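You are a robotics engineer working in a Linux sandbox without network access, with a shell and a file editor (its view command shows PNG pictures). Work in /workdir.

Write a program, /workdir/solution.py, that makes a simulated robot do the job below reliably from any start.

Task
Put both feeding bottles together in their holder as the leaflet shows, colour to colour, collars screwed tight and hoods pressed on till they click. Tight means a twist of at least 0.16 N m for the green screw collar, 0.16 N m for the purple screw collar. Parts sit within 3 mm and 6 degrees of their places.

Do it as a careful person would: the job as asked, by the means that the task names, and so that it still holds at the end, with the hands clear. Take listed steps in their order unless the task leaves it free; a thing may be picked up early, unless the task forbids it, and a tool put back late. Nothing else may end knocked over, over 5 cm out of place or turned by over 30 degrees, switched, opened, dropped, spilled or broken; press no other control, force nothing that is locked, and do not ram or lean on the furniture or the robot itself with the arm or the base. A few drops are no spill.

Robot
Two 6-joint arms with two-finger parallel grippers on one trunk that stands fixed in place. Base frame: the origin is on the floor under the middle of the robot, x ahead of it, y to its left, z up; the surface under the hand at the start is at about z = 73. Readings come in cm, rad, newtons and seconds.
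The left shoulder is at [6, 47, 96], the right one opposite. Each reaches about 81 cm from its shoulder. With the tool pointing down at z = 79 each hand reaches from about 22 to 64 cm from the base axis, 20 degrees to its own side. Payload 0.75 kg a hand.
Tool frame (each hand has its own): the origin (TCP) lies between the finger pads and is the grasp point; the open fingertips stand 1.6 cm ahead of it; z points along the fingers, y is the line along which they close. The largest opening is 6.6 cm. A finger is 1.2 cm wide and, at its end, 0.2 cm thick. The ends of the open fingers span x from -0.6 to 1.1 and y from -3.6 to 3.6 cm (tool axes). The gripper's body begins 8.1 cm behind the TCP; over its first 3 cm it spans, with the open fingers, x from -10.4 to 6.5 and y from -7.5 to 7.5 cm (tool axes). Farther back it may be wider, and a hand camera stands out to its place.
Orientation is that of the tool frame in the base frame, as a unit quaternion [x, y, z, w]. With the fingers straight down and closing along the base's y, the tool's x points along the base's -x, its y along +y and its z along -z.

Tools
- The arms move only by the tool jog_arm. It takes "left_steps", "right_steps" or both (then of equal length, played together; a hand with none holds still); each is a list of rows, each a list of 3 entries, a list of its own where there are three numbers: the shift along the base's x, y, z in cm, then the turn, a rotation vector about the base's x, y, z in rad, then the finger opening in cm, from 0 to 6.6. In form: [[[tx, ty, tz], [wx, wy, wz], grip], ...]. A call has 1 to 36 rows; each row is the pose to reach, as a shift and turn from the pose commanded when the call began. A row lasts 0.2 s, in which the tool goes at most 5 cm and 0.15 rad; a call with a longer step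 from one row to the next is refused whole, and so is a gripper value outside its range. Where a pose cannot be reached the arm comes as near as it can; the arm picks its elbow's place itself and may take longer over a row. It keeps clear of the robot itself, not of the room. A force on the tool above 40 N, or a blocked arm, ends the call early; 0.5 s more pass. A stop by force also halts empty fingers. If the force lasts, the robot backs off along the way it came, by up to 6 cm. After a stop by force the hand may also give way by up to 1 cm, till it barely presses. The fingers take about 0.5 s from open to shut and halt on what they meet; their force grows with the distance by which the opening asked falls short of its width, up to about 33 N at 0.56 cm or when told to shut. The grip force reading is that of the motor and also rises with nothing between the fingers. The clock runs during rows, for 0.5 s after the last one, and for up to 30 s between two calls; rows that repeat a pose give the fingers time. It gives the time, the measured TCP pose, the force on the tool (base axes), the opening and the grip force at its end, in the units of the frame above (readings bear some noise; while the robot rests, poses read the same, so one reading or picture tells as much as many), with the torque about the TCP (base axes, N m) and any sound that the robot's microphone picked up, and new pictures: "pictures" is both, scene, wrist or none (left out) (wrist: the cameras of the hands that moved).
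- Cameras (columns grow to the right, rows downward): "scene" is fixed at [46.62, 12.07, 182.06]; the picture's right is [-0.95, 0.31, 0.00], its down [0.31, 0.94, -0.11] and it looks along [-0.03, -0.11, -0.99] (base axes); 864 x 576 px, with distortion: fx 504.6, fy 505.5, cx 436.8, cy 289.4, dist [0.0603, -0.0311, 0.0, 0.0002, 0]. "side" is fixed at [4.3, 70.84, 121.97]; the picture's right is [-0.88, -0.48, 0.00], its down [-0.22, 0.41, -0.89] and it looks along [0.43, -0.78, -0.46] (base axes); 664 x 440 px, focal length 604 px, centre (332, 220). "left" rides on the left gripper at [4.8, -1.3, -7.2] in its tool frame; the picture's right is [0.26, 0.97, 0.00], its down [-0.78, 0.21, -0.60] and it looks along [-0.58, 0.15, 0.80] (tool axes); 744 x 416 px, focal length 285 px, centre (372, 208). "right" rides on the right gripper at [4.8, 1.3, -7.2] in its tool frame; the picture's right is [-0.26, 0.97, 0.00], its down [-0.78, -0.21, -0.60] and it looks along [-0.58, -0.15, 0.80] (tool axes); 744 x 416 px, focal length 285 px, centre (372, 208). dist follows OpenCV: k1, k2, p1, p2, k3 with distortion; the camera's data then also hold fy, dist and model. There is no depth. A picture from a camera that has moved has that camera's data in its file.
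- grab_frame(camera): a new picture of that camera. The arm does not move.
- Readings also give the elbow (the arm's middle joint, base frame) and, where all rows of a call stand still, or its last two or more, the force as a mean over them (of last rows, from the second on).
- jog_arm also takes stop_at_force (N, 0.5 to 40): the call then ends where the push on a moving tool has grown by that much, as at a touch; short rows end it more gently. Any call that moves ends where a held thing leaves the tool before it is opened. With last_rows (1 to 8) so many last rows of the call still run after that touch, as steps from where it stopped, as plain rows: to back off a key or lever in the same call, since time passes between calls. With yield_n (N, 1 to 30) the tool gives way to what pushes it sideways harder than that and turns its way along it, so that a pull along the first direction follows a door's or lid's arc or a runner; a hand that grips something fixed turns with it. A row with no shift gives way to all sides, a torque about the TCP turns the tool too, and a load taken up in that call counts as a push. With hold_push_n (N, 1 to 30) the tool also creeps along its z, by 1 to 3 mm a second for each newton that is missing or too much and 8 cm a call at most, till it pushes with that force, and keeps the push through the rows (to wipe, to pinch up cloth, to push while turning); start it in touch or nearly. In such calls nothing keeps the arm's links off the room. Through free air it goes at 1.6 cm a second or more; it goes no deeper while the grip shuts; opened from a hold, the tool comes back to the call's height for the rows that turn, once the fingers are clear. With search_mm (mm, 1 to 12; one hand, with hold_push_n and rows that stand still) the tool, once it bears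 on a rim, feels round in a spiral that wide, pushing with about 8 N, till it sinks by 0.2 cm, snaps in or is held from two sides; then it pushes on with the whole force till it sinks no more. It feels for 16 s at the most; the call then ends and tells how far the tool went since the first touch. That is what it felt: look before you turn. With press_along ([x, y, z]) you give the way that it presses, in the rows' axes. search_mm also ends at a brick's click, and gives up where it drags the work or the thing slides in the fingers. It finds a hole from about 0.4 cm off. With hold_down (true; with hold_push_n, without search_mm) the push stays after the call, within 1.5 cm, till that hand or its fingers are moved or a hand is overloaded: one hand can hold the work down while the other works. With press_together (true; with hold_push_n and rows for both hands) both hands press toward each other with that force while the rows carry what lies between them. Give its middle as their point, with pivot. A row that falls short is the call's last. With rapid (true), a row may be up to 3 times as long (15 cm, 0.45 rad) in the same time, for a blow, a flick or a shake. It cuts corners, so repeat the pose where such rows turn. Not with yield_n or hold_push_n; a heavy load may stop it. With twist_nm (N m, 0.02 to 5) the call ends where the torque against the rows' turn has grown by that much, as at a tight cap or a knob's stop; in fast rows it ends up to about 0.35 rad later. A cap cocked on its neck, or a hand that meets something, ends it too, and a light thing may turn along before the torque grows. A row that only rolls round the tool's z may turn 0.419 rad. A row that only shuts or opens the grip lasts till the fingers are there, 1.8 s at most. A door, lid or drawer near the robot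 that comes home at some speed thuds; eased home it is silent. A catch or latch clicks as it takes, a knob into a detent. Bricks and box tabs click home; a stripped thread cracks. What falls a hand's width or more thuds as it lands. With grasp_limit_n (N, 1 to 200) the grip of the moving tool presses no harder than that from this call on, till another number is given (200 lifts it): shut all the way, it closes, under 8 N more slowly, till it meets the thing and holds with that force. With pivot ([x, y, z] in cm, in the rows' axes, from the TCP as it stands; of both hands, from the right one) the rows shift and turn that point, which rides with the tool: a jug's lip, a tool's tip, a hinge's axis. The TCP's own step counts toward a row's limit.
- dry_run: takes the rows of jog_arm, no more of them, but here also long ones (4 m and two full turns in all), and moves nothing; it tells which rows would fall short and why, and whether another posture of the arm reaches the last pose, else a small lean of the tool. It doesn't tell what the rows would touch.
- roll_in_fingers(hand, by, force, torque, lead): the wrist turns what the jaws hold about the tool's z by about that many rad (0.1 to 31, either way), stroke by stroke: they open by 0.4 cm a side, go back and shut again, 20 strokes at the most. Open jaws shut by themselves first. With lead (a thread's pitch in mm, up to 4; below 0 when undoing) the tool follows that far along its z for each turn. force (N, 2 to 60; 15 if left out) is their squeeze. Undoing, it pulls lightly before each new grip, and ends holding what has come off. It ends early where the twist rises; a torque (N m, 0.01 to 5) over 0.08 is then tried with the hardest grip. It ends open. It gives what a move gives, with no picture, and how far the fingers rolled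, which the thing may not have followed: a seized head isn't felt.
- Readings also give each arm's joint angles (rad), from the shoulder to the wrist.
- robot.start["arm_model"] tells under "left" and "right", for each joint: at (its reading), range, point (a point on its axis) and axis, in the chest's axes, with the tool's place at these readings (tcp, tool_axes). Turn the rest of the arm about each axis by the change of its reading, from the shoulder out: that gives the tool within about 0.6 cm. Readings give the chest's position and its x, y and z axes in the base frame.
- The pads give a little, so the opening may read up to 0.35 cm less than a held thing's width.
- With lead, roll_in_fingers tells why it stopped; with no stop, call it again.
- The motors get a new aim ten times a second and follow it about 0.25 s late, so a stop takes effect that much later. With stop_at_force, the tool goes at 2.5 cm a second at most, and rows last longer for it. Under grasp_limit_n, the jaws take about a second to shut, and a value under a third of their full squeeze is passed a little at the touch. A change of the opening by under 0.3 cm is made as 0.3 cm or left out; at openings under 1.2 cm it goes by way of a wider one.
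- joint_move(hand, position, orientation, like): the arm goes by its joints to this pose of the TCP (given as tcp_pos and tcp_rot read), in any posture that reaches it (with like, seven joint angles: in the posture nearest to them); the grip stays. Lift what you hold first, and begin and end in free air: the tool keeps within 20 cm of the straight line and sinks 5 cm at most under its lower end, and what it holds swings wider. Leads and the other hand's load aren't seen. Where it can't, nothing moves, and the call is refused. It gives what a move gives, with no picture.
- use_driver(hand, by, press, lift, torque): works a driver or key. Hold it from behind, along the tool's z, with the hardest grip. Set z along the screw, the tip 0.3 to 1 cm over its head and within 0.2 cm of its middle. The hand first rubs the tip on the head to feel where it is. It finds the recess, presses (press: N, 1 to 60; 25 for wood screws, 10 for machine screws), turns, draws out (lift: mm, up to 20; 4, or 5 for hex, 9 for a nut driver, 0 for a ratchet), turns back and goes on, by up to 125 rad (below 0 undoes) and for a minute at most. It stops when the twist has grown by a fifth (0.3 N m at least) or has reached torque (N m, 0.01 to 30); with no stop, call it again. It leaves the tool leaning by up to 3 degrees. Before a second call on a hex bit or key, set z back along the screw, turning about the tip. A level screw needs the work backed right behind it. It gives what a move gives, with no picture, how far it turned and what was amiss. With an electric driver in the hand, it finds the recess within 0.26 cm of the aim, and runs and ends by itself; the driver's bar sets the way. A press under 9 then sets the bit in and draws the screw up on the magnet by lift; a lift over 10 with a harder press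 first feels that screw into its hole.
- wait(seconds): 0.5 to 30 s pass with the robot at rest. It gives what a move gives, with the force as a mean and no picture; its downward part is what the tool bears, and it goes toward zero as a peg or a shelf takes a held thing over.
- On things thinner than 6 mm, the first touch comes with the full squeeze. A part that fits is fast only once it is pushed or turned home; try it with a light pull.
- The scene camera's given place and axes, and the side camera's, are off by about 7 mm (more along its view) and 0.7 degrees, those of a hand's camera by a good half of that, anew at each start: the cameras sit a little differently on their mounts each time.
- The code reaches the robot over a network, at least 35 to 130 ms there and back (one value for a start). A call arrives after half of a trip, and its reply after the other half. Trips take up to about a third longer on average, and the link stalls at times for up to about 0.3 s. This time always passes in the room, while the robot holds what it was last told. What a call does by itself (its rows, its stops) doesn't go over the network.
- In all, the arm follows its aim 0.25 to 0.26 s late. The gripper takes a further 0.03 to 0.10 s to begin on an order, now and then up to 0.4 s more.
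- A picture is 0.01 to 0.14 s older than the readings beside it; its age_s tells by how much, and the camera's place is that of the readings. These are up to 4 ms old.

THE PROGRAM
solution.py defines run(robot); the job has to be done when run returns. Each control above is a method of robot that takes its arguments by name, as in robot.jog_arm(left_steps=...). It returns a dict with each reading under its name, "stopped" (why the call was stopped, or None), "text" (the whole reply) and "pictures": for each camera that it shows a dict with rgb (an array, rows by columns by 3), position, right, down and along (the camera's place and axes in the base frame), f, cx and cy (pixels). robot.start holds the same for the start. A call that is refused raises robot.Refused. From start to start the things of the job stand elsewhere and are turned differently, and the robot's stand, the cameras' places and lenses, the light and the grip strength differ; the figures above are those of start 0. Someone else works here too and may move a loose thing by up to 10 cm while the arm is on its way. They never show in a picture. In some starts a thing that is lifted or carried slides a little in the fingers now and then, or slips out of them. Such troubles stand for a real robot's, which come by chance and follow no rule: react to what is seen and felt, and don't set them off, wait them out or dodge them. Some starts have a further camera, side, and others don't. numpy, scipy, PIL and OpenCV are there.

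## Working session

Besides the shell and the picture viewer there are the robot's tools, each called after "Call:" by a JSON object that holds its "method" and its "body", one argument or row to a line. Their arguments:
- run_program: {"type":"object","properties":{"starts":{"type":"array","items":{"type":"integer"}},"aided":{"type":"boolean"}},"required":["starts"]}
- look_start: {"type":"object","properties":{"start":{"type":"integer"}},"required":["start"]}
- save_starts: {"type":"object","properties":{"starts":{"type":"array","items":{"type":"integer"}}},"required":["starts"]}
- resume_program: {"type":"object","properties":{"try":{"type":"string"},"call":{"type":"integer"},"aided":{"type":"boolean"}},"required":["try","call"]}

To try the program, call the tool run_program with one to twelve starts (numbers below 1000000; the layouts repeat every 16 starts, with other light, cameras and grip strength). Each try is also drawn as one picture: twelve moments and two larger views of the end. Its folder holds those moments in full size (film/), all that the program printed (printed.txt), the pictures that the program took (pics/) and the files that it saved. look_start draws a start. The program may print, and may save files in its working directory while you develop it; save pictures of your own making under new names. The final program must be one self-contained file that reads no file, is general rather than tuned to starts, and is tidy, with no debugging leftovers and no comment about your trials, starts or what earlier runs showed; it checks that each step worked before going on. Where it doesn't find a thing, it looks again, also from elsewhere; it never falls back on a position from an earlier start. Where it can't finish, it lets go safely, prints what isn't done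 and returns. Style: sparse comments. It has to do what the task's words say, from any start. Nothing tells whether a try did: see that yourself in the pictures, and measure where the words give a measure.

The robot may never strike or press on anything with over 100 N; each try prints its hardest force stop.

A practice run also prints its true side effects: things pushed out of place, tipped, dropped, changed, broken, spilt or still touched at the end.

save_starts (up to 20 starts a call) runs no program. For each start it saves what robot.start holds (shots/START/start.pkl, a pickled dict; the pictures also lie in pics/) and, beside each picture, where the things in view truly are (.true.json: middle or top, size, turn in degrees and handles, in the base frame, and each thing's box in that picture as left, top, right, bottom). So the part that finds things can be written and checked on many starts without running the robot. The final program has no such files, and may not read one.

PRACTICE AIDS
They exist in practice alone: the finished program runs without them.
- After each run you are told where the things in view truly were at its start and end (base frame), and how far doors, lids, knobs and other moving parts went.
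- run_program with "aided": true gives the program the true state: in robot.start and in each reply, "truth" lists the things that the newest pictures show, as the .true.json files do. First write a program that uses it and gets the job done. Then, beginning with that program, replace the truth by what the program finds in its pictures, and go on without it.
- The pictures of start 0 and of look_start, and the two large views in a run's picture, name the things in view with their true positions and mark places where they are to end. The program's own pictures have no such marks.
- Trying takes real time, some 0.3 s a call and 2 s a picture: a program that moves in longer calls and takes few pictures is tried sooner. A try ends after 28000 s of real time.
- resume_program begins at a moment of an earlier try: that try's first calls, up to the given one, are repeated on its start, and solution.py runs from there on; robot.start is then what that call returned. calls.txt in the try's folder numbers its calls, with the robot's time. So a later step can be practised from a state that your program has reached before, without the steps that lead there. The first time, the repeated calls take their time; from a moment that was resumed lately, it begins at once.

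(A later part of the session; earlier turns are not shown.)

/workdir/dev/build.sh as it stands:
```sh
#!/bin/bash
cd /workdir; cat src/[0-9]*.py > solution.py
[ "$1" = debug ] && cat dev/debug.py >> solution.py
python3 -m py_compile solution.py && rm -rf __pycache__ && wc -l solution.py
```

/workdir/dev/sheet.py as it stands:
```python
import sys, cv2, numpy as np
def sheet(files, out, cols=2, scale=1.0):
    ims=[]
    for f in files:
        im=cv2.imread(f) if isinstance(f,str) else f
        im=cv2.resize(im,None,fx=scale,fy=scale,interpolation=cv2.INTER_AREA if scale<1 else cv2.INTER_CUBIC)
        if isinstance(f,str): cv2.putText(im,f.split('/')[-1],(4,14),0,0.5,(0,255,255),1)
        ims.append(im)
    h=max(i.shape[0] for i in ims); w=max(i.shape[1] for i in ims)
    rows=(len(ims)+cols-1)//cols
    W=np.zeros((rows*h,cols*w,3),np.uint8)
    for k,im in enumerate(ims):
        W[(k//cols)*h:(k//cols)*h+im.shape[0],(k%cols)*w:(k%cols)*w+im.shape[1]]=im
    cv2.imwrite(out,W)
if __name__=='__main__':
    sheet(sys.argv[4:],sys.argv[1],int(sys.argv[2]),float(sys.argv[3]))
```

Call:
{"method": "run_program", "body": {
  "starts": [1032,1033,1034,1035,1036,1037,1038,1039,1040,1041,1042,1043]
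}}

```text
start 1032: the program ran to its end; ended at 924 s after 603 calls; force stops 0; side effects: none; picture: runs/046_start1032/film.png
truly, at the start (base frame, cm): twin bottle holder middle [56.3, -10.1, 74.8], turned -148.0 degrees; green banded bottle middle [57.4, 33.3, 79.2], turned 12.0 degrees; blue vent tube middle [61.3, 23.3, 78.2], turned 43.0 degrees; amber teat middle [40.5, 18.4, 75.6], turned 97.0 degrees; purple banded bottle middle [71.7, -34.8, 78.4], turned 14.0 degrees; blue vent tube middle [58.2, -30.2, 78.2], turned -109.0 degrees; amber teat middle [53.2, -28.4, 75.8], turned -109.0 degrees; green screw collar middle [50.3, 19.8, 75.1], turned 69.0 degrees; green teat hood middle [48.2, 36.1, 75.7], turned -149.0 degrees; purple screw collar middle [39.8, -31.7, 75.1], turned 23.0 degrees; purple teat hood middle [46.1, -39.2, 75.9], turned -109.0 degrees; purple bottle board middle [50.6, -33.9, 74.9], turned -109.0 degrees; green bottle board middle [52.1, 24.8, 74.9], turned -91.0 degrees
truly, at the end (base frame, cm): twin bottle holder middle [42.9, 0.5, 74.8], turned -98.0 degrees; green banded bottle middle [43.5, 5.3, 79.5], turned -100.0 degrees; blue vent tube middle [43.5, 5.3, 82.1], turned -31.0 degrees; amber teat middle [43.4, 5.3, 87.2], turned -112.0 degrees; purple banded bottle middle [42.2, -4.2, 79.5], turned 75.0 degrees; blue vent tube middle [42.2, -4.1, 82.1], turned -97.0 degrees; amber teat middle [42.2, -4.2, 87.2], turned -87.0 degrees; green screw collar middle [43.5, 5.3, 85.0], turned 126.0 degrees; green teat hood middle [43.5, 5.3, 87.9], turned 120.0 degrees; purple screw collar middle [42.2, -4.2, 85.0], turned 96.0 degrees; purple teat hood middle [42.2, -4.2, 88.0], turned -57.0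 degrees; purple bottle board middle [50.6, -33.9, 74.9], turned -109.0 degrees

start 1033: the program ran to its end; ended at 912 s after 588 calls; force stops 0; side effects: none; picture: runs/046_start1033/film.png
truly, at the start (base frame, cm): twin bottle holder middle [36.2, -1.9, 74.8], turned 17.0 degrees; green banded bottle middle [37.1, 50.8, 78.4], turned 84.0 degrees; blue vent tube middle [45.0, 34.0, 78.2], turned 11.0 degrees; amber teat middle [34.1, 32.0, 75.8], turned -120.0 degrees; purple banded bottle middle [61.9, -17.1, 78.4], turned 123.0 degrees; blue vent tube middle [42.8, -35.7, 77.4], turned -165.0 degrees; amber teat middle [29.1, -13.4, 75.0], turned 137.0 degrees; green screw collar middle [30.2, 39.1, 74.9], turned -53.0 degrees; green teat hood middle [47.2, 50.6, 75.1], turned 43.0 degrees; purple screw collar middle [59.0, -29.1, 74.3], turned 5.0 degrees; purple teat hood middle [29.3, -31.5, 75.1], turned -67.0 degrees; purple bottle board middle [44.5, -21.0, 74.9], turned -90.0 degrees; green bottle board middle [39.9, 33.0, 74.9], turned -120.0 degrees; feeding bottle leaflet middle [72.7, 15.4, 86.3], turned -106.0 degrees
truly, at the end (base frame, cm): twin bottle holder middle [39.2, 1.2, 74.8], turned -83.0 degrees; green banded bottle middle [38.7, 6.0, 79.5], turned -148.0 degrees; blue vent tube middle [38.7, 6.0, 82.1], turned 155.0 degrees; amber teat middle [38.7, 6.0, 87.2], turned -39.0 degrees; purple banded bottle middle [39.8, -3.5, 79.5], turned -17.0 degrees; blue vent tube middle [39.9, -3.6, 82.1], turned 118.0 degrees; amber teat middle [39.9, -3.5, 87.2], turned -17.0 degrees; green screw collar middle [38.7, 6.0, 85.0], turned 157.0 degrees; green teat hood middle [38.7, 6.0, 88.0], turned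 -31.0 degrees; purple screw collar middle [39.8, -3.5, 85.0], turned 134.0 degrees; purple teat hood middle [39.8, -3.5, 88.0], turned -135.0 degrees; green bottle board middle [39.9, 33.0, 74.9], turned -120.0 degrees

start 1034: the program ran to its end; ended at 1001 s after 626 calls; force stops 0; side effects: none; picture: runs/046_start1034/film.png
truly, at the start (base frame, cm): twin bottle holder middle [44.6, -8.6, 74.8], turned 80.0 degrees; green banded bottle middle [50.7, 41.2, 78.4], turned 44.0 degrees; blue vent tube middle [50.1, 32.9, 78.2], turned -105.0 degrees; amber teat middle [37.9, 20.5, 75.8], turned -113.0 degrees; purple banded bottle middle [62.6, -39.4, 75.5], turned -83.0 degrees; blue vent tube middle [47.5, -23.4, 78.2], turned -25.0 degrees; amber teat middle [27.4, -22.4, 75.0], turned 155.0 degrees; green screw collar middle [37.8, 41.3, 74.3], turned -172.0 degrees; green teat hood middle [30.8, 27.1, 75.6], turned -96.0 degrees; purple screw collar middle [32.6, -35.4, 75.1], turned -161.0 degrees; purple teat hood middle [48.0, -35.4, 75.9], turned 132.0 degrees; purple bottle board middle [43.4, -31.3, 74.9], turned -88.0 degrees; green bottle board middle [43.5, 27.0, 74.9], turned -90.0 degrees
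truly, at the end (base frame, cm): twin bottle holder middle [41.8, -1.0, 74.8], turned -79.0 degrees; green banded bottle middle [40.9, 3.8, 79.5], turned -35.0 degrees; blue vent tube middle [40.9, 3.9, 82.1], turned 167.0 degrees; amber teat middle [40.9, 3.9, 87.2], turned 170.0 degrees; purple banded bottle middle [42.6, -5.7, 79.5], turned -16.0 degrees; blue vent tube middle [42.6, -5.6, 82.1], turned -27.0 degrees; amber teat middle [42.6, -5.6, 87.2], turned 72.0 degrees; green screw collar middle [40.9, 3.8, 85.0], turned 94.0 degrees; green teat hood middle [40.9, 3.8, 88.0], turned -41.0 degrees; purple screw collar middle [42.6, -5.7, 85.0], turned -77.0 degrees; purple teat hood middle [42.6, -5.7, 88.0], turned -166.0 degrees; purple bottle board middle [43.4, -31.3, 74.9], turned -88.0 degrees; green bottle board middle [43.5, 27.0, 74.9], turned -90.0 degrees

start 1035: the program ran to its end; ended at 948 s after 598 calls; force stops 0; side effects: none; picture: runs/046_start1035/film.png
truly, at the start (base frame, cm): twin bottle holder middle [40.8, -0.6, 74.8], turned 15.0 degrees; green banded bottle middle [43.7, 22.3, 79.2], turned 26.0 degrees; blue vent tube middle [38.6, 35.3, 78.2], turned -59.0 degrees; amber teat middle [36.0, 20.3, 75.4], turned 18.0 degrees; purple banded bottle middle [62.5, -41.4, 78.4], turned -130.0 degrees; blue vent tube middle [44.9, -23.0, 78.2], turned 61.0 degrees; amber teat middle [34.6, -21.8, 75.0], turned -27.0 degrees; green screw collar middle [46.3, 41.4, 74.3], turned 135.0 degrees; green teat hood middle [52.4, 30.8, 75.9], turned -169.0 degrees; purple screw collar middle [66.1, -26.6, 74.3], turned -135.0 degrees; purple teat hood middle [51.0, -32.9, 75.9], turned 60.0 degrees; purple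 bottle board middle [49.5, -31.0, 74.9], turned -90.0 degrees; green bottle board middle [48.5, 27.0, 74.9], turned -90.0 degrees
truly, at the end (base frame, cm): twin bottle holder middle [42.3, -0.6, 74.8], turned -75.0 degrees; green banded bottle middle [41.1, 4.0, 79.5], turned -14.0 degrees; blue vent tube middle [41.2, 3.9, 82.1], turned -114.0 degrees; amber teat middle [41.1, 3.9, 87.2], turned -147.0 degrees; purple banded bottle middle [43.5, -5.3, 79.5], turned 13.0 degrees; blue vent tube middle [43.4, -5.4, 82.1], turned 170.0 degrees; amber teat middle [43.4, -5.4, 87.2], turned -125.0 degrees; green screw collar middle [41.1, 4.0, 85.0], turned -7.0 degrees; green teat hood middle [41.1, 4.0, 87.9], turned 117.0 degrees; purple screw collar middle [43.5, -5.3, 85.0], turned 163.0 degrees; purple teat hood middle [43.5, -5.3, 88.0], turned 106.0 degrees; purple bottle board middle [49.5, -31.0, 74.9], turned -90.0 degrees; green bottle board middle [48.5, 27.0, 74.9], turned -90.0 degrees

start 1036: the program ran to its end; ended at 857 s after 525 calls; force stops 0; side effects: none; picture: runs/046_start1036/film.png
truly, at the start (base frame, cm): twin bottle holder middle [41.8, -1.7, 74.8], turned 9.0 degrees; green banded bottle middle [37.6, 22.2, 79.2], turned -117.0 degrees; blue vent tube middle [29.6, 25.9, 77.4], turned 124.0 degrees; amber teat middle [52.5, 16.0, 75.8], turned 110.0 degrees; purple banded bottle middle [61.4, -45.3, 78.4], turned 52.0 degrees; blue vent tube middle [50.5, -30.0, 78.2], turned -90.0 degrees; amber teat middle [32.8, -21.8, 75.0], turned 178.0 degrees; green screw collar middle [50.5, 37.0, 74.3], turned -168.0 degrees; green teat hood middle [30.0, 17.0, 75.1], turned 90.0 degrees; purple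 screw collar middle [32.5, -34.2, 74.8], turned -34.0 degrees; purple teat hood middle [45.2, -44.9, 75.9], turned 16.0 degrees; purple bottle board middle [44.5, -36.0, 74.9], turned -90.0 degrees; green bottle board middle [43.5, 22.0, 74.9], turned -90.0 degrees; feeding bottle leaflet middle [72.9, -2.6, 86.3], turned -88.0 degrees
truly, at the end (base frame, cm): twin bottle holder middle [40.4, -1.6, 74.8], turned -61.0 degrees; green banded bottle middle [38.0, 2.5, 79.5], turned 115.0 degrees; blue vent tube middle [38.0, 2.6, 82.1], turned 13.0 degrees; amber teat middle [37.9, 2.6, 87.2], turned -34.0 degrees; purple banded bottle middle [42.8, -5.8, 79.5], turned 25.0 degrees; blue vent tube middle [42.8, -5.8, 82.1], turned -157.0 degrees; amber teat middle [42.9, -5.8, 87.2], turned 16.0 degrees; green screw collar middle [38.0, 2.5, 85.0], turned -108.0 degrees; green teat hood middle [38.0, 2.5, 88.0], turned 138.0 degrees; purple screw collar middle [42.8, -5.8, 85.0], turned -43.0 degrees; purple teat hood middle [42.8, -5.8, 88.0], turned 45.0 degrees; purple bottle board middle [44.5, -36.0, 74.9], turned -90.0 degrees; green bottle board middle [43.5, 22.0, 74.9], turned -90.0 degrees

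start 1037: the program ran to its end; ended at 866 s after 537 calls; force stops 0; side effects: none; picture: runs/046_start1037/film.png
truly, at the start (base frame, cm): twin bottle holder middle [49.5, -4.4, 74.8], turned -114.0 degrees; green banded bottle middle [57.5, 36.7, 78.4], turned -176.0 degrees; blue vent tube middle [57.4, 24.0, 78.2], turned -141.0 degrees; amber teat middle [38.9, 15.2, 75.8], turned 121.0 degrees; purple banded bottle middle [61.5, -38.3, 79.2], turned 151.0 degrees; blue vent tube middle [34.5, -28.6, 77.4], turned 149.0 degrees; amber teat middle [61.9, -49.7, 75.0], turned -4.0 degrees; green screw collar middle [49.9, 28.2, 75.1], turned -52.0 degrees; green teat hood middle [39.0, 33.2, 75.6], turned -145.0 degrees; purple screw collar middle [55.1, -33.2, 75.1], turned 104.0 degrees; purple teat hood middle [34.1, -38.3, 75.1], turned 67.0 degrees; purple bottle board middle [55.2, -31.9, 74.9], turned -120.0 degrees; green bottle board middle [48.5, 22.0, 74.9], turned -90.0 degrees
truly, at the end (base frame, cm): twin bottle holder middle [43.7, 0.1, 74.8], turned -84.0 degrees; green banded bottle middle [43.2, 4.8, 79.5], turned 116.0 degrees; blue vent tube middle [43.3, 4.8, 82.1], turned -178.0 degrees; amber teat middle [43.3, 4.9, 87.2], turned 105.0 degrees; purple banded bottle middle [44.1, -4.7, 79.5], turned -177.0 degrees; blue vent tube middle [44.1, -4.8, 82.1], turned 26.0 degrees; amber teat middle [44.1, -4.7, 87.2], turned 27.0 degrees; green screw collar middle [43.2, 4.8, 85.0], turned 44.0 degrees; green teat hood middle [43.2, 4.8, 87.9], turned 57.0 degrees; purple screw collar middle [44.1, -4.7, 85.0], turned -6.0 degrees; purple teat hood middle [44.1, -4.7, 88.0], turned -15.0 degrees

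start 1038: the program ran to its end; ended at 921 s after 604 calls; force stops 0; side effects: none; picture: runs/046_start1038/film.png
truly, at the start (base frame, cm): twin bottle holder middle [44.6, -9.7, 74.8], turned -169.0 degrees; green banded bottle middle [55.0, 18.8, 79.2], turned -98.0 degrees; blue vent tube middle [41.2, 31.8, 77.4], turned 137.0 degrees; amber teat middle [53.9, 31.2, 75.0], turned -94.0 degrees; purple banded bottle middle [63.3, -42.5, 78.4], turned 154.0 degrees; blue vent tube middle [52.1, -55.7, 77.4], turned 48.0 degrees; amber teat middle [34.0, -30.2, 75.0], turned -51.0 degrees; green screw collar middle [56.4, 10.7, 75.1], turned -157.0 degrees; green teat hood middle [44.7, 14.4, 75.9], turned 51.0 degrees; purple screw collar middle [34.6, -42.2, 74.3], turned -113.0 degrees; purple teat hood middle [55.2, -44.7, 75.9], turned -153.0 degrees; green bottle board middle [48.4, 14.7, 74.9], turned -98.0 degrees; purple bottle board middle [49.5, -41.0, 74.9], turned -90.0 degrees
truly, at the end (base frame, cm): twin bottle holder middle [43.2, -6.3, 74.8], turned -49.0 degrees; green banded bottle middle [40.1, -2.8, 79.5], turned 150.0 degrees; blue vent tube middle [40.1, -2.7, 82.1], turned 112.0 degrees; amber teat middle [40.1, -2.7, 87.2], turned -144.0 degrees; purple banded bottle middle [46.4, -10.0, 79.5], turned 173.0 degrees; blue vent tube middle [46.3, -10.0, 82.1], turned 104.0 degrees; amber teat middle [46.4, -10.0, 87.2], turned 79.0 degrees; green screw collar middle [40.1, -2.8, 85.0], turned -117.0 degrees; green teat hood middle [40.1, -2.8, 87.9], turned 77.0 degrees; purple screw collar middle [46.4, -10.0, 85.0], turned -29.0 degrees; purple teat hood middle [46.4, -10.0, 88.0], turned -112.0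 degrees; purple bottle board middle [49.5, -41.0, 74.9], turned -90.0 degrees

start 1039: the program ran to its end; ended at 930 s after 602 calls; force stops 0; side effects: none; picture: runs/046_start1039/film.png
truly, at the start (base frame, cm): twin bottle holder middle [40.2, -1.8, 74.8], turned -76.0 degrees; green banded bottle middle [54.1, 41.5, 79.2], turned -13.0 degrees; blue vent tube middle [54.5, 26.0, 78.2], turned -90.0 degrees; amber teat middle [46.5, 30.9, 75.8], turned 109.0 degrees; purple banded bottle middle [50.9, -27.3, 79.2], turned -72.0 degrees; blue vent tube middle [53.2, -19.7, 78.2], turned -171.0 degrees; amber teat middle [44.3, -19.9, 75.8], turned -21.0 degrees; green screw collar middle [34.7, 28.3, 74.3], turned -62.0 degrees; green teat hood middle [35.7, 44.7, 75.1], turned 138.0 degrees; purple screw collar middle [34.1, -23.1, 74.3], turned 110.0 degrees; purple teat hood middle [63.8, -26.8, 75.1], turned 78.0 degrees; green bottle board middle [48.5, 32.0, 74.9], turned -90.0 degrees
truly, at the end (base frame, cm): twin bottle holder middle [40.2, -1.8, 74.8], turned -76.0 degrees; green banded bottle middle [39.0, 2.9, 79.5], turned -100.0 degrees; blue vent tube middle [39.0, 2.8, 82.1], turned -146.0 degrees; amber teat middle [39.0, 2.8, 87.2], turned 38.0 degrees; purple banded bottle middle [41.4, -6.4, 79.5], turned -59.0 degrees; blue vent tube middle [41.4, -6.5, 82.1], turned -171.0 degrees; amber teat middle [41.3, -6.4, 87.2], turned -35.0 degrees; green screw collar middle [39.0, 2.9, 85.0], turned -84.0 degrees; green teat hood middle [39.0, 2.9, 88.0], turned -45.0 degrees; purple screw collar middle [41.4, -6.4, 85.0], turned -143.0 degrees; purple teat hood middle [41.4, -6.4, 88.0], turned 122.0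 degrees; green bottle board middle [48.5, 32.0, 74.9], turned -90.0 degrees

start 1040: the program ran to its end; ended at 939 s after 607 calls; force stops 0; side effects: none; picture: runs/046_start1040/film.png
truly, at the start (base frame, cm): twin bottle holder middle [41.1, -13.9, 74.8], turned -23.0 degrees; green banded bottle middle [56.8, 31.3, 79.2], turned 62.0 degrees; blue vent tube middle [43.9, 36.9, 77.4], turned 20.0 degrees; amber teat middle [56.2, 20.0, 75.8], turned 104.0 degrees; purple banded bottle middle [54.0, -40.2, 79.2], turned 28.0 degrees; blue vent tube middle [35.1, -25.4, 77.4], turned -7.0 degrees; amber teat middle [51.3, -28.0, 75.8], turned 159.0 degrees; green screw collar middle [38.7, 22.6, 75.1], turned 10.0 degrees; green teat hood middle [46.0, 28.5, 75.9], turned -90.0 degrees; purple screw collar middle [48.5, -46.1, 75.1], turned -119.0 degrees; purple teat hood middle [40.8, -42.3, 75.6], turned 108.0 degrees; purple bottle board middle [54.4, -38.4, 74.9], turned -113.0 degrees; green bottle board middle [48.5, 22.0, 74.9], turned -90.0 degrees
truly, at the end (base frame, cm): twin bottle holder middle [42.3, -0.2, 74.8], turned -82.0 degrees; green banded bottle middle [41.6, 4.6, 79.5], turned -128.0 degrees; blue vent tube middle [41.7, 4.7, 82.1], turned -155.0 degrees; amber teat middle [41.7, 4.7, 87.2], turned -30.0 degrees; purple banded bottle middle [43.1, -5.0, 79.5], turned -18.0 degrees; blue vent tube middle [43.2, -5.0, 82.1], turned -102.0 degrees; amber teat middle [43.2, -5.0, 87.2], turned 83.0 degrees; green screw collar middle [41.6, 4.6, 85.0], turned 0.0 degrees; green teat hood middle [41.6, 4.6, 88.0], turned -142.0 degrees; purple screw collar middle [43.1, -5.0, 85.0], turned 20.0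 degrees; purple teat hood middle [43.1, -5.0, 88.0], turned 22.0 degrees; purple bottle board middle [54.4, -38.4, 74.9], turned -113.0 degrees

start 1041: the program ran to its end; ended at 1157 s after 799 calls; force stops 0; side effects: none; picture: runs/046_start1041/film.png
truly, at the start (base frame, cm): twin bottle holder middle [41.4, -4.6, 74.8], turned -50.0 degrees; green banded bottle middle [49.3, 30.1, 79.2], turned -50.0 degrees; blue vent tube middle [42.2, 42.0, 77.4], turned 108.0 degrees; amber teat middle [58.0, 28.2, 75.8], turned -7.0 degrees; purple banded bottle middle [66.7, -25.8, 75.5], turned 101.0 degrees; blue vent tube middle [63.0, -44.4, 77.4], turned 100.0 degrees; amber teat middle [36.9, -20.9, 75.6], turned -91.0 degrees; green screw collar middle [37.9, 23.8, 75.0], turned -17.0 degrees; green teat hood middle [55.1, 41.9, 75.1], turned 128.0 degrees; purple screw collar middle [33.1, -29.3, 74.3], turned 165.0 degrees; purple teat hood middle [41.7, -36.1, 75.9], turned 125.0 degrees; green bottle board middle [48.9, 25.5, 74.9], turned -88.0 degrees; purple bottle board middle [49.0, -28.4, 74.9], turned -85.0 degrees
truly, at the end (base frame, cm): twin bottle holder middle [41.6, -1.4, 74.8], turned -69.0 degrees; green banded bottle middle [39.9, 3.1, 79.5], turned 34.0 degrees; blue vent tube middle [40.0, 3.0, 82.1], turned -148.0 degrees; amber teat middle [39.9, 3.1, 87.2], turned 98.0 degrees; purple banded bottle middle [43.3, -5.9, 79.5], turned 67.0 degrees; blue vent tube middle [43.2, -5.9, 82.1], turned 48.0 degrees; amber teat middle [43.3, -5.9, 87.2], turned 91.0 degrees; green screw collar middle [39.9, 3.1, 85.0], turned 44.0 degrees; green teat hood middle [39.9, 3.1, 88.0], turned 57.0 degrees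; purple screw collar middle [43.3, -5.9, 85.0], turned -179.0 degrees; purple teat hood middle [43.3, -5.9, 88.0], turned 172.0 degrees; purple bottle board middle [49.0, -28.4, 74.9], turned -85.0 degrees

start 1042: the program ran to its end; ended at 901 s after 575 calls; force stops 0; side effects: none; picture: runs/046_start1042/film.png
truly, at the start (base frame, cm): twin bottle holder middle [52.7, -7.1, 74.8], turned 158.0 degrees; green banded bottle middle [51.2, 21.2, 79.2], turned -176.0 degrees; blue vent tube middle [42.2, 18.7, 78.2], turned -155.0 degrees; amber teat middle [40.1, 11.2, 75.8], turned 41.0 degrees; purple banded bottle middle [65.4, -46.6, 78.4], turned 173.0 degrees; blue vent tube middle [54.7, -21.5, 77.4], turned 19.0 degrees; amber teat middle [35.3, -21.7, 75.0], turned -72.0 degrees; green screw collar middle [52.3, 35.4, 74.3], turned 13.0 degrees; green teat hood middle [42.2, 36.5, 75.1], turned -16.0 degrees; purple screw collar middle [47.7, -38.7, 75.1], turned 101.0 degrees; purple teat hood middle [36.7, -44.4, 75.6], turned -16.0 degrees; purple bottle board middle [49.5, -36.0, 74.9], turned -90.0 degrees; green bottle board middle [48.4, 17.4, 74.9], turned -96.0 degrees
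truly, at the end (base frame, cm): twin bottle holder middle [42.2, -5.4, 74.8], turned -42.0 degrees; green banded bottle middle [38.6, -2.1, 79.5], turned 5.0 degrees; blue vent tube middle [38.7, -2.1, 82.1], turned 41.0 degrees; amber teat middle [38.6, -2.1, 87.2], turned -22.0 degrees; purple banded bottle middle [45.8, -8.5, 79.5], turned -160.0 degrees; blue vent tube middle [45.8, -8.4, 82.1], turned 22.0 degrees; amber teat middle [45.8, -8.4, 87.2], turned -84.0 degrees; green screw collar middle [38.6, -2.1, 85.0], turned 77.0 degrees; green teat hood middle [38.6, -2.1, 88.0], turned 44.0 degrees; purple screw collar middle [45.8, -8.5, 85.0], turned 42.0 degrees; purple teat hood middle [45.8, -8.5, 88.0], turned 127.0 degrees; purple bottle board middle [49.5, -36.0, 74.9], turned -90.0 degrees

start 1043: the program ran to its end; ended at 977 s after 609 calls; force stops 0; side effects: none; picture: runs/046_start1043/film.png
truly, at the start (base frame, cm): twin bottle holder middle [45.3, -13.5, 74.8], turned 148.0 degrees; green banded bottle middle [57.5, 20.7, 79.2], turned 60.0 degrees; blue vent tube middle [35.2, 11.0, 77.4], turned 139.0 degrees; amber teat middle [35.1, 31.1, 75.0], turned 42.0 degrees; purple banded bottle middle [65.7, -39.8, 78.4], turned -178.0 degrees; blue vent tube middle [54.6, -31.3, 78.2], turned -30.0 degrees; amber teat middle [33.8, -31.9, 75.0], turned 154.0 degrees; green screw collar middle [52.6, 31.1, 74.3], turned -177.0 degrees; green teat hood middle [43.6, 31.0, 75.1], turned -65.0 degrees; purple screw collar middle [36.3, -40.7, 74.3], turned -112.0 degrees; purple teat hood middle [39.2, -49.5, 75.7], turned -136.0 degrees; green bottle board middle [49.2, 16.2, 74.9], turned -89.0 degrees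; purple bottle board middle [50.0, -40.7, 74.9], turned -87.0 degrees
truly, at the end (base frame, cm): twin bottle holder middle [42.6, -5.8, 74.8], turned -50.0 degrees; green banded bottle middle [39.5, -2.1, 79.5], turned -122.0 degrees; blue vent tube middle [39.5, -2.1, 82.1], turned 42.0 degrees; amber teat middle [39.5, -2.1, 87.2], turned 85.0 degrees; purple banded bottle middle [45.7, -9.5, 79.5], turned -142.0 degrees; blue vent tube middle [45.8, -9.5, 82.1], turned -31.0 degrees; amber teat middle [45.8, -9.5, 87.2], turned 33.0 degrees; green screw collar middle [39.5, -2.1, 85.0], turned -80.0 degrees; green teat hood middle [39.5, -2.1, 88.0], turned 4.0 degrees; purple screw collar middle [45.7, -9.5, 85.0], turned -23.0 degrees; purple teat hood middle [45.7, -9.5, 88.0], turned 163.0 degrees; purple bottle board middle [50.0, -40.7, 74.9], turned -87.0 degrees
```

```bash
cd /workdir && cmp solution.py dev/solution_046.py && echo "solution.py = 046 build"; for d in runs/046_*; do echo "$d: $(wc -c < $d/printed.txt) bytes printed: $(cat $d/printed.txt)"; done; ls runs/046_start1041/pics | grep png | tr '\n' ' ' | sed 's/.png//g' | cut -c1-2500
```

```text
solution.py = 046 build
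runs/046_start1032: 0 bytes printed: 
runs/046_start1033: 0 bytes printed: 
runs/046_start1034: 0 bytes printed: 
runs/046_start1035: 0 bytes printed: 
runs/046_start1036: 0 bytes printed: 
runs/046_start1037: 0 bytes printed: 
runs/046_start1038: 0 bytes printed: 
runs/046_start1039: 0 bytes printed: 
runs/046_start1040: 0 bytes printed: 
runs/046_start1041: 0 bytes printed: 
runs/046_start1042: 0 bytes printed: 
runs/046_start1043: 0 bytes printed: 
000_left 000_right 000_scene 000_side 006_scene 009_left 012_left 015_left 017_left 020_left 023_left 026_left 030_right 033_right 036_right 038_right 041_right 044_right 047_right 049_right 053_right 059_right 061_right 068_right 071_scene 073_left 078_left 084_left 086_left 089_left 094_left 111_left 115_left 117_left 120_scene 122_right 124_right 127_right 132_right 136_right 144_scene 146_right 149_right 152_right 161_right 165_right 167_right 171_right 180_right 184_right 196_right 209_right 219_right 229_right 233_right 243_right 245_right 249_right 258_right 268_right 274_right 281_right 290_right 300_right 308_right 323_right 325_right 328_right 334_right 339_right 348_right 360_right 365_right 370_right 379_right 382_right 384_right 386_scene 388_left 393_left 399_left 401_left 403_left 407_left 415_left 418_left 420_left 422_scene 424_right 426_right 428_right 436_right 438_right 440_right 443_right 451_right 454_right 456_right 458_scene 460_left 463_left 468_left 470_left 472_left 474_left 486_left 489_left 491_left 493_scene 495_right 499_right 504_right 506_right 508_right 512_right 526_right 529_right 531_right 533_scene 535_left 538_left 547_left 549_left 551_left 556_left 564_left 577_left 580_left 582_left 584_left 586_left 608_left 627_left 640_left 642_left 645_scene 647_right 653_right 659_right 661_right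 663_right 666_right 677_right 684_right 691_right 694_right 696_right 699_right 701_right 721_right 736_right 751_right 753_right 755_scene 757_left 762_left 768_left 770_left 772_left 779_left 787_left 794_left 796_left 799_scene 801_right 805_right 811_right 813_right 815_right 822_right 831_right 837_right 842_right 851_right 853_right 
```

View /workdir/runs/046_start1041/film.png

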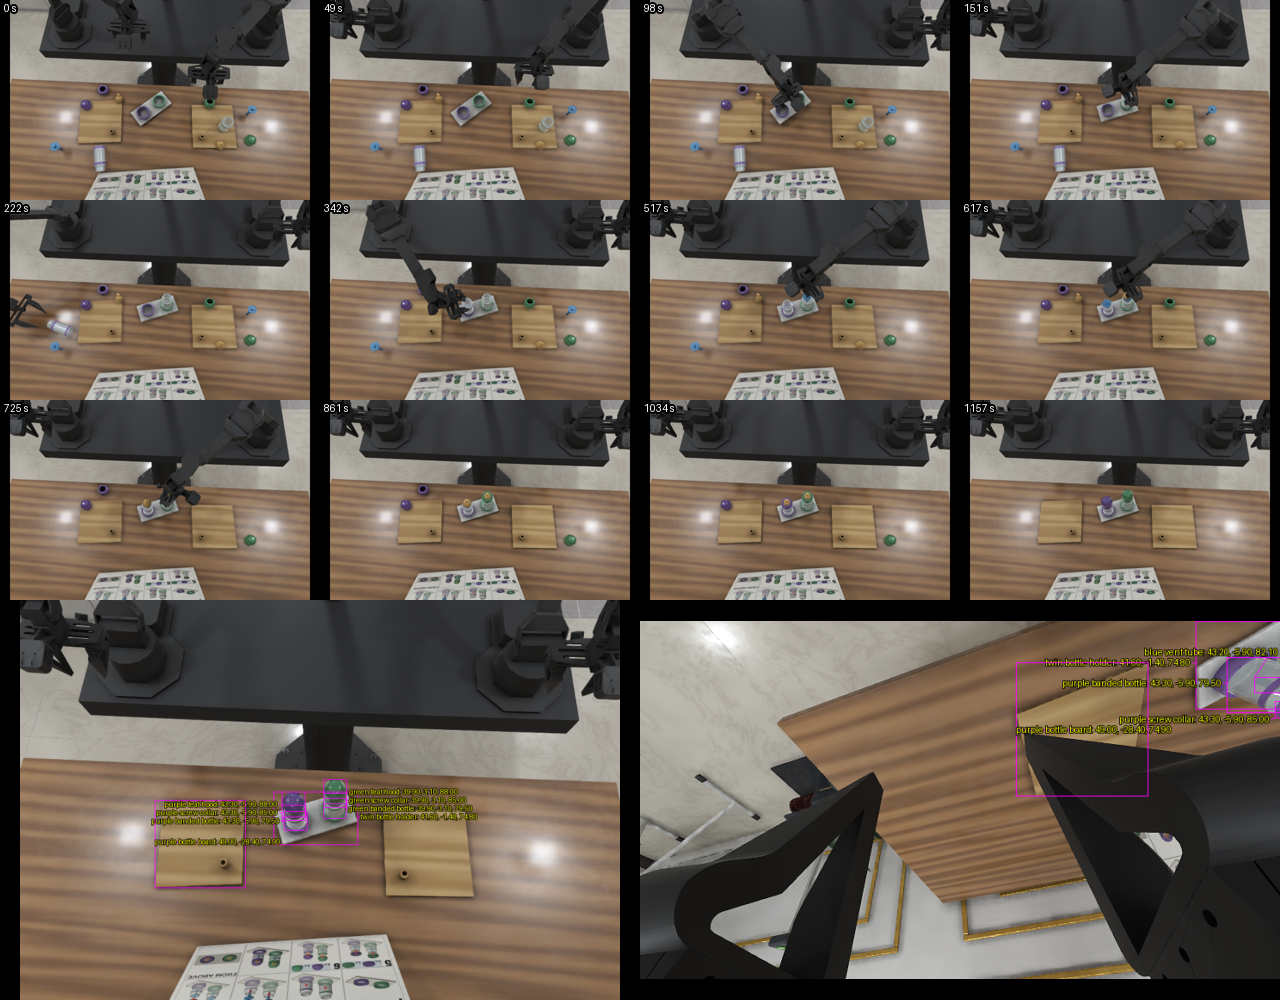

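```bash
cd /workdir && P=runs/046_start1041/pics; python3 dev/sheet.py /tmp/s.png 3 0.6 $P/165_right.png $P/171_right.png $P/180_right.png $P/184_right.png $P/209_right.png $P/243_right.png $P/249_right.png $P/300_right.png $P/328_right.png $P/360_right.png $P/379_right.png $P/382_right.png; cat src/4_arm.py
```

```text
# ---------------------------------------------------------------- arms

UPPER_ARM, FOREARM, HAND = np.array([5.955, 0, 30]), 30.0, 19.97
REACH = 59.5
LOW = np.array([-1.9, -1.3, 0.3, -1.7, 0.35, -2.9])
HIGH = np.array([1.9, 1.15, 2.8, 1.7, 2.1, 2.9])
STIFFNESS = np.array([200, 200, 200, 150, 150, 20.0])
ARM_DOUBT = np.array([.015, .01, .01, .04, .04, .04, .4, .4, .5, .007, .007, .007, .4, .3, .5, .005, .005, .005])


class Arm:
    """One arm. Its unknowns are six joint offsets, the pose of its foot and that of its camera."""

    def __init__(self, robot, name):
        self.robot, self.name = robot, name
        self.side = 1 if name == 'left' else -1
        self.shoulder = np.array([6, 47 * self.side, 96.0])
        self.signs = np.array([-1, 1, 1, -1, 1, -1]) if name == 'left' else np.ones(6)
        self.errors = np.zeros(18)
        self.home = np.array([0, -0.65, 2.2, 0, 1.5, 0])
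        self.opening, self.synced, self.heard = 6.6, False, ''
        self.held = self.grip = self.grasp = self.view = None
        # Friction acts as play: command minus reading = centre + direction * half width.
        self.play = np.array([[0, 4], [-12, 12], [0, 10], [0, 5], [0, 4], [0, 4]]) * 1e-3
        self.play_doubt = np.array([np.diag([1e-4, (0.4 * w) ** 2]) for w in self.play[:, 1]])
        self.read(robot.start)
        self.command, self.anchor = self.q, self.q
        self.mount = inverse(self.forward(self.q)) @ camera_pose(robot.start['pictures'][name])

    def read(self, reply):
        self.q = np.delete(reply[self.name + '_joint angles'], 2) * self.signs
        self.refine(pose(Rotation.from_quat(reply[self.name + '_tcp_rot']).as_matrix(), reply[self.name + '_tcp_pos']), 1e-3)
        self.width = reply[self.name + '_width']
        self.force = np.array(reply[self.name + '_force'])
        self.moment = np.array(reply[self.name + '_moment'])
        self.heard += ' '.join(line for line in reply['text'].splitlines() if line.startswith('heard'))

    def refine(self, T, angle_noise):
        """Poses are read more finely than joint angles."""
        noise = np.repeat([0.01, angle_noise], 3)
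        J, miss = self.jacobian(self.q) / noise[:, None], difference(T, self.forward(self.q)) / noise
        self.q = self.q + np.linalg.solve(J.T @ J + np.eye(6) / 0.001 ** 2, J.T @ miss)

    def frames(self, q):
        R = [turn(2, q[..., 0])]
        for j, axis in enumerate((1, 1, 2, 1, 2), 1):
            R.append(R[-1] @ turn(axis, q[..., j]))
        elbow = self.shoulder + R[1] @ UPPER_ARM
        return R, elbow, elbow + FOREARM * R[2][..., 2]

    def forward(self, q):
        R, _, wrist = self.frames(q)
        return pose(R[5], wrist + HAND * R[5][..., 2])

    def jacobian(self, q):
        R, elbow, wrist = self.frames(q)
        axes = np.array([r[:, k] for r, k in zip(R, (2, 1, 1, 2, 1, 2))])
        pivots = np.array([self.shoulder, self.shoulder, elbow, wrist, wrist, wrist])
        return np.c_[np.cross(axes, wrist + HAND * R[5][:, 2] - pivots), axes].T

    def foot(self, errors):
        return shift(self.shoulder) @ from_twist(errors[..., 6:12]) @ shift(-self.shoulder)

    def tool(self, q=None, errors=None):
        errors = self.errors if errors is None else errors
        return self.foot(errors) @ self.forward((self.q if q is None else q) + errors[..., :6])

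    def camera(self, q, errors):
        return self.tool(q, errors) @ self.mount @ from_twist(errors[..., 12:])

    def solve(self, T):
        """Joint readings that put the tool at T, and the room left to the limits (below 0: out of reach)."""
        T = inverse(self.foot(self.errors)) @ T
        R = T[..., :3, :3]
        wrist = T[..., :3, 3] - HAND * R[..., 2] - self.shoulder
        upper, crook = norm(UPPER_ARM), np.arctan2(UPPER_ARM[0], UPPER_ARM[2])
        d = np.clip(norm(wrist), 5, upper + FOREARM - 0.1)
        swing = np.arctan2(wrist[..., 1], wrist[..., 0])
        rise = np.arctan2(norm(wrist[..., :2]), wrist[..., 2]) - crook
        rise = rise - np.arccos((upper ** 2 + d ** 2 - FOREARM ** 2) / (2 * upper * d))
        bend = np.pi + crook - np.arccos((upper ** 2 + FOREARM ** 2 - d ** 2) / (2 * upper * FOREARM))
        M = np.swapaxes(turn(2, swing) @ turn(1, rise + bend), -1, -2) @ R
        q = np.stack([swing, rise, bend, np.arctan2(M[..., 1, 2], M[..., 0, 2]), np.arccos(np.clip(M[..., 2, 2], -1, 1)),
                      np.arctan2(M[..., 2, 1], -M[..., 2, 0])], -1) - self.errors[:6]
        return q, np.minimum(np.minimum(q - LOW, HIGH - q).min(-1), (REACH - norm(wrist)) / 10)

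    def bearing(self, point):
        return np.arctan2(point[..., 1] - self.shoulder[1], point[..., 0] - self.shoulder[0])

    def downward(self, point, roll=0.0, lean=0.0):
        return turn(2, self.bearing(point)) @ turn(1, -np.asarray(lean)) @ turn(2, roll) @ turn(1, np.pi)

    def sync(self):
        """Rows count from the commanded pose, which a stop leaves unknown; a joint move sets it anew."""
        T = self.forward(self.q)
        try:
            reply = self.robot.joint_move(hand=self.name, position=T[:3, 3].tolist(),
                                          orientation=Rotation.from_matrix(T[:3, :3]).as_quat().tolist(),
                                          like=np.insert(self.q * self.signs, 2, 0).tolist())
        except self.robot.Refused:
            return
        self.command, self.synced = self.q.copy(), not reply['stopped']
        self.play_doubt[:, 0, 0] += self.play[:, 1] ** 2
        self.read(reply)

    def send(self, commands, **options):
        path = [self.command]
        for command in commands:
            stride = to_twist(inverse(self.forward(path[-1])) @ self.forward(command))
            count = int(max(norm(stride[:3]) / 4.5, max(norm(stride[3:]), abs(command - path[-1])[5]) / 0.135)) + 1
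            path += list(np.linspace(path[-1], command, count + 1)[1:])
        for first in range(1, len(path), 36):
            steps = difference(self.forward(np.array(path[first:first + 36])), self.forward(self.command))
            for before, step in zip(steps, steps[1:]):
                if norm(step[3:] - before[3:]) > np.pi:
                    step[3:] -= 2 * np.pi * unit(step[3:])
            rows = [[step[:3].tolist(), step[3:].tolist(), self.opening] for step in steps]
            reply = self.robot.jog_arm(**{self.name + '_steps': rows}, **options)
            self.read(reply)
            self.command = path[first:first + 36][-1]
            if reply['stopped']:
                self.command, self.synced = self.q + self.play[:, 0], 'now the measured one' in reply['stopped']
                self.play_doubt[:, 0, 0] += self.play[:, 1] ** 2
                raise Trouble(f"the {self.name} arm stopped: {reply['stopped']}")

    def drive(self, path, free=True):
        """Follow joint readings, leading each joint by its play; in free air the play is learnt."""
        q, start, command, way, commands = self.q, self.q, self.command, np.zeros(6), []
        for target in path:
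            moves = abs(target - q) > 0.0012
            way = np.where(moves, np.sign(target - q), way)
            command = np.where(moves, target + self.play[:, 0] + way * self.play[:, 1], command)
            q = np.where(moves, target, q)
            commands.append(command)
        self.send(commands + commands[-1:])
        self.play_doubt[:, 0, 0] += 0.0005 ** 2 + (0.01 * norm((q - start)[1:5])) ** 2
        for j in np.flatnonzero(way * free):
            h, P = np.array([1, way[j]]), self.play_doubt[j]
            gain = P @ h / (h @ P @ h + 0.002 ** 2)
            self.play[j] += gain * (self.command[j] - self.q[j] - h @ self.play[j])
            self.play_doubt[j] -= np.outer(gain, h @ P)

    def follow(self, corners, speed=3.5):
        """Run through joint postures with a soft start and end."""
        corners = np.array(corners)
        strides = to_twist(inverse(self.forward(corners[:-1])) @ self.forward(corners[1:]))
        effort = np.maximum(norm(strides[:, :3]) / speed, norm(strides[:, 3:]) / 0.11)
        effort = np.r_[0, np.cumsum(np.maximum(effort, abs(np.diff(corners, axis=0)).max(1) / 0.2) + 1e-6)]
        t = np.linspace(0, 1, int(effort[-1] * 1.2) + 2)[1:]
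        t = (t - 0.5 * np.sin(2 * np.pi * t) / (2 * np.pi)) * effort[-1]
        self.drive(np.stack([np.interp(t, effort, column) for column in corners.T], 1))

    def line(self, T, count):
        start, t = self.tool(), np.arange(1, count + 1)[:, None] / count
        R = rot(t * rotvec(T[:3, :3] @ start[:3, :3].T)) @ start[:3, :3]
        path, room = self.solve(pose(R, start[:3, 3] + t * (T[:3, 3] - start[:3, 3])))
        if room[-1] < -0.08 or abs(np.diff(np.r_[[self.q], path], axis=0)).max() > 1:
            raise Trouble(f'the {self.name} arm cannot reach')
        return path

    def move(self, T, speed=1.2, free=True):
        away = to_twist(inverse(self.tool()) @ T)
        self.drive(self.line(T, int(max(norm(away[:3]) / speed, norm(away[3:]) / 0.06)) + 1), free)

    def settle(self, T, point=np.zeros(3), tolerance=0.06):
        """Bring a point that rides with the tool to its place, stirring as few joints as will do."""
        weights = np.array([1, 1, 0.3, 4, 4, 1.5])
        subsets = (np.arange(1, 64)[:, None] >> np.arange(6) & 1).astype(bool)
        for _ in range(8):
            now, J = self.tool(), self.jacobian(self.q + self.errors[:6])
            miss = np.r_[(apply(T, point) - apply(now, point))[0], rotvec(T[:3, :3] @ now[:3, :3].T)]
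            if norm(miss[:2]) < tolerance and abs(miss[2]) < 0.15 and norm(miss[3:]) < 0.02:
                return
            J[:3] += np.cross(J[3:].T, now[:3, :3] @ point).T
            A = (J * weights[:, None]) * subsets[:, None]
            steps = np.linalg.solve(A.transpose(0, 2, 1) @ A + 0.5 * np.eye(6), (miss * weights @ A)[..., None])
            cost = (((A @ steps)[..., 0] - miss * weights) ** 2).sum(1) + (A ** 2).sum((1, 2)) * 0.0015 ** 2
            cost += 1e3 * (subsets & (abs(steps[..., 0]) < 0.0013)).any(1)
            if cost.min() > 1e3:
                return
            self.drive([self.q + steps[cost.argmin(), :, 0]])

    def press(self, force):
        """Change the downward push to about this force, without pushing sideways."""
        change = np.clip(force - self.force[2], -25, 10)
        self.send([self.command - self.jacobian(self.q + self.errors[:6])[2] * change / 100 / STIFFNESS] * 2)

    def roll(self, angle, pivot, **options):
        """Turn about a line along the fingers, keeping up the present push."""
        turns = pose(turn(2, np.linspace(0, angle, int(abs(angle) / 0.134) + 2)))
        path = np.unwrap(self.solve(self.tool() @ shift(pivot) @ turns @ shift(-pivot))[0], axis=0)
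        self.send(self.command + path[1:] - path[0], **options)

    def reload(self, heavy):
        """A load that is taken up or set down shifts the play."""
        self.play_doubt[1:5, 0, 0] += (0.01 if heavy else 0.001) ** 2

    def jaws(self, opening, force=200):
        self.opening = opening
        self.send([self.command] * 4, grasp_limit_n=force)
```

View /tmp/s.png

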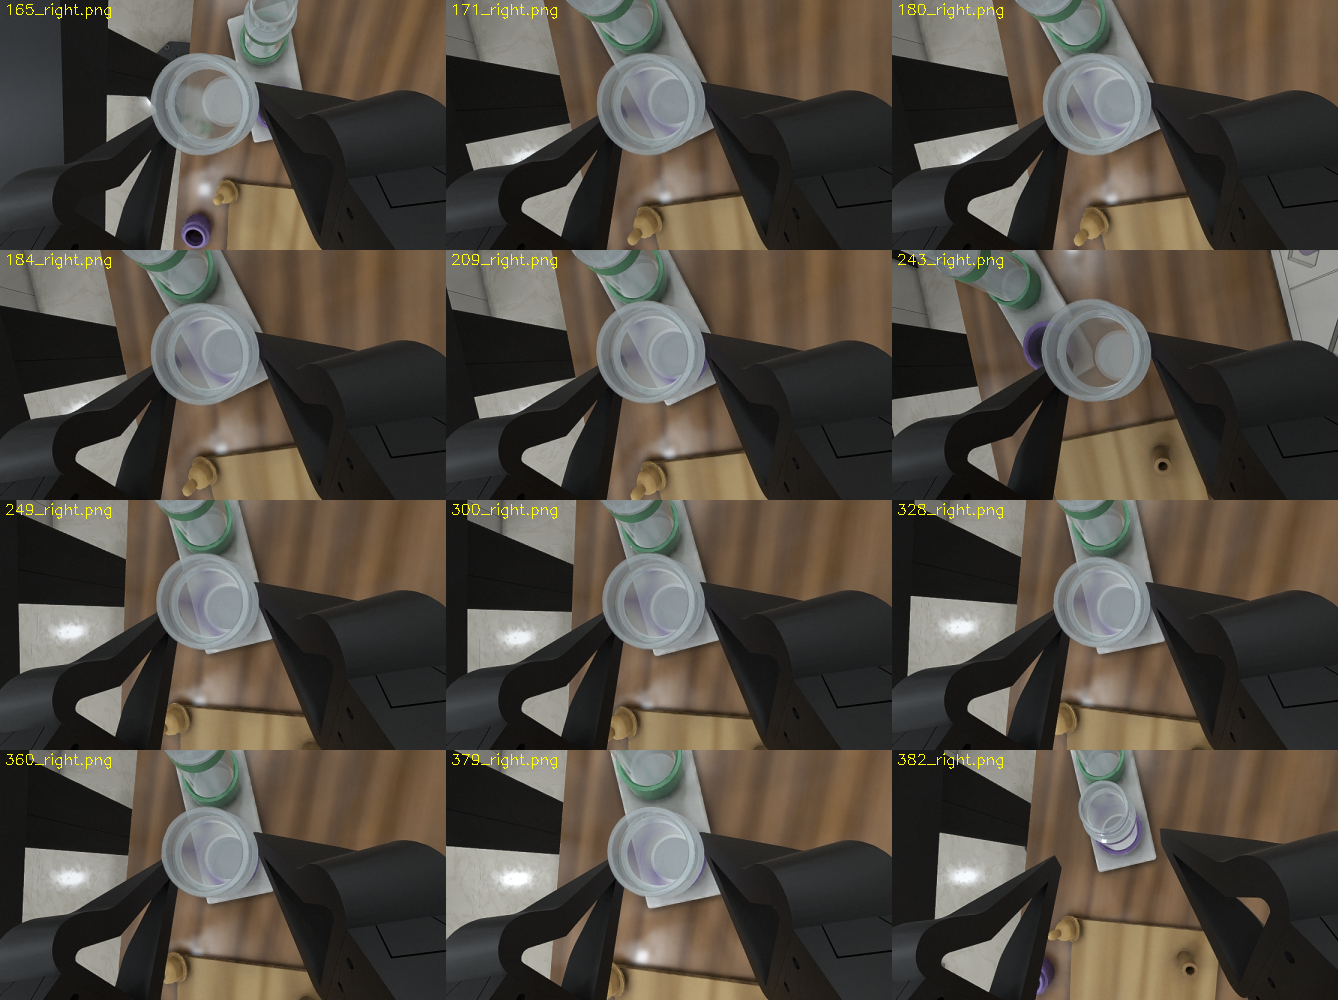

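```bash
cd /workdir && dev/build.sh debug; cat dev/tl.sh
```

```text
1802 solution.py
#!/bin/bash
# tl.sh run from to [grep -v pattern]
awk -v a=$2 -v b=$3 '$1+0>=a && $1+0<=b && $1 ~ /^[0-9]+$/' /workdir/runs/$1*/log.txt | grep -v -E "${4:-ZZZ}" | sed -E 's/ +/ /g; s/\[ /[/g; s/inspect (\w+) (True|False) =/i \1/' | cut -c1-170
```

Call:
{"method": "run_program", "body": {
  "starts": [1041,1009],
  "aided": true
}}

```text
start 1041: the program ran to its end; ended at 947 s after 607 calls; force stops 0; side effects: none; picture: runs/047_start1041/film.png
truly, at the start (base frame, cm): twin bottle holder middle [41.4, -4.6, 74.8], turned -50.0 degrees; green banded bottle middle [49.3, 30.1, 79.2], turned -50.0 degrees; blue vent tube middle [42.2, 42.0, 77.4], turned 108.0 degrees; amber teat middle [58.0, 28.2, 75.8], turned -7.0 degrees; purple banded bottle middle [66.7, -25.8, 75.5], turned 101.0 degrees; blue vent tube middle [63.0, -44.4, 77.4], turned 100.0 degrees; amber teat middle [36.9, -20.9, 75.6], turned -91.0 degrees; green screw collar middle [37.9, 23.8, 75.0], turned -17.0 degrees; green teat hood middle [55.1, 41.9, 75.1], turned 128.0 degrees; purple screw collar middle [33.1, -29.3, 74.3], turned 165.0 degrees; purple teat hood middle [41.7, -36.1, 75.9], turned 125.0 degrees; green bottle board middle [48.9, 25.5, 74.9], turned -88.0 degrees; purple bottle board middle [49.0, -28.4, 74.9], turned -85.0 degrees
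truly, at the end (base frame, cm): twin bottle holder middle [41.4, -1.6, 74.8], turned -70.0 degrees; green banded bottle middle [39.8, 2.9, 79.5], turned 148.0 degrees; blue vent tube middle [39.8, 2.8, 82.1], turned -39.0 degrees; amber teat middle [39.8, 2.8, 87.2], turned -159.0 degrees; purple banded bottle middle [43.1, -6.2, 79.5], turned 142.0 degrees; blue vent tube middle [43.0, -6.3, 82.1], turned 120.0 degrees; amber teat middle [43.1, -6.3, 87.2], turned 159.0 degrees; green screw collar middle [39.8, 2.9, 85.0], turned 151.0 degrees; green teat hood middle [39.8, 2.9, 88.0], turned 56.0 degrees; purple screw collar middle [43.1, -6.2, 85.0], turned -143.0 degrees; purple teat hood middle [43.1, -6.2, 87.9], turned 168.0 degrees; purple bottle board middle [49.0, -28.4, 74.9], turned -85.0 degrees

start 1009: the program ran to its end; ended at 886 s after 545 calls; force stops 0; side effects: none; picture: runs/047_start1009/film.png
truly, at the start (base frame, cm): twin bottle holder middle [41.4, -4.6, 74.8], turned -50.0 degrees; green banded bottle middle [49.3, 30.1, 79.2], turned -50.0 degrees; blue vent tube middle [42.2, 42.0, 77.4], turned 108.0 degrees; amber teat middle [58.0, 28.2, 75.8], turned -7.0 degrees; purple banded bottle middle [66.7, -25.8, 75.5], turned 101.0 degrees; blue vent tube middle [63.0, -44.4, 77.4], turned 100.0 degrees; amber teat middle [36.9, -20.9, 75.6], turned -91.0 degrees; green screw collar middle [37.9, 23.8, 75.0], turned -17.0 degrees; green teat hood middle [55.0, 41.9, 75.1], turned 128.0 degrees; purple screw collar middle [33.1, -29.3, 74.3], turned 165.0 degrees; purple teat hood middle [41.8, -36.1, 75.9], turned 125.0 degrees; green bottle board middle [48.9, 25.5, 74.9], turned -88.0 degrees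; purple bottle board middle [49.0, -28.4, 74.9], turned -85.0 degrees
truly, at the end (base frame, cm): twin bottle holder middle [41.3, -4.6, 74.8], turned -50.0 degrees; green banded bottle middle [38.2, -1.0, 79.5], turned -141.0 degrees; blue vent tube middle [38.2, -0.9, 82.1], turned 16.0 degrees; amber teat middle [38.2, -0.9, 87.2], turned -120.0 degrees; purple banded bottle middle [44.5, -8.3, 79.5], turned 101.0 degrees; blue vent tube middle [44.4, -8.3, 82.1], turned 56.0 degrees; amber teat middle [44.4, -8.3, 87.2], turned 66.0 degrees; green screw collar middle [38.2, -1.0, 85.0], turned -133.0 degrees; green teat hood middle [38.2, -1.0, 88.0], turned 78.0 degrees; purple screw collar middle [44.5, -8.3, 85.0], turned 48.0 degrees; purple teat hood middle [44.5, -8.3, 88.0], turned 121.0 degrees; purple bottle board middle [49.0, -28.4, 74.9], turned -85.0 degrees
```

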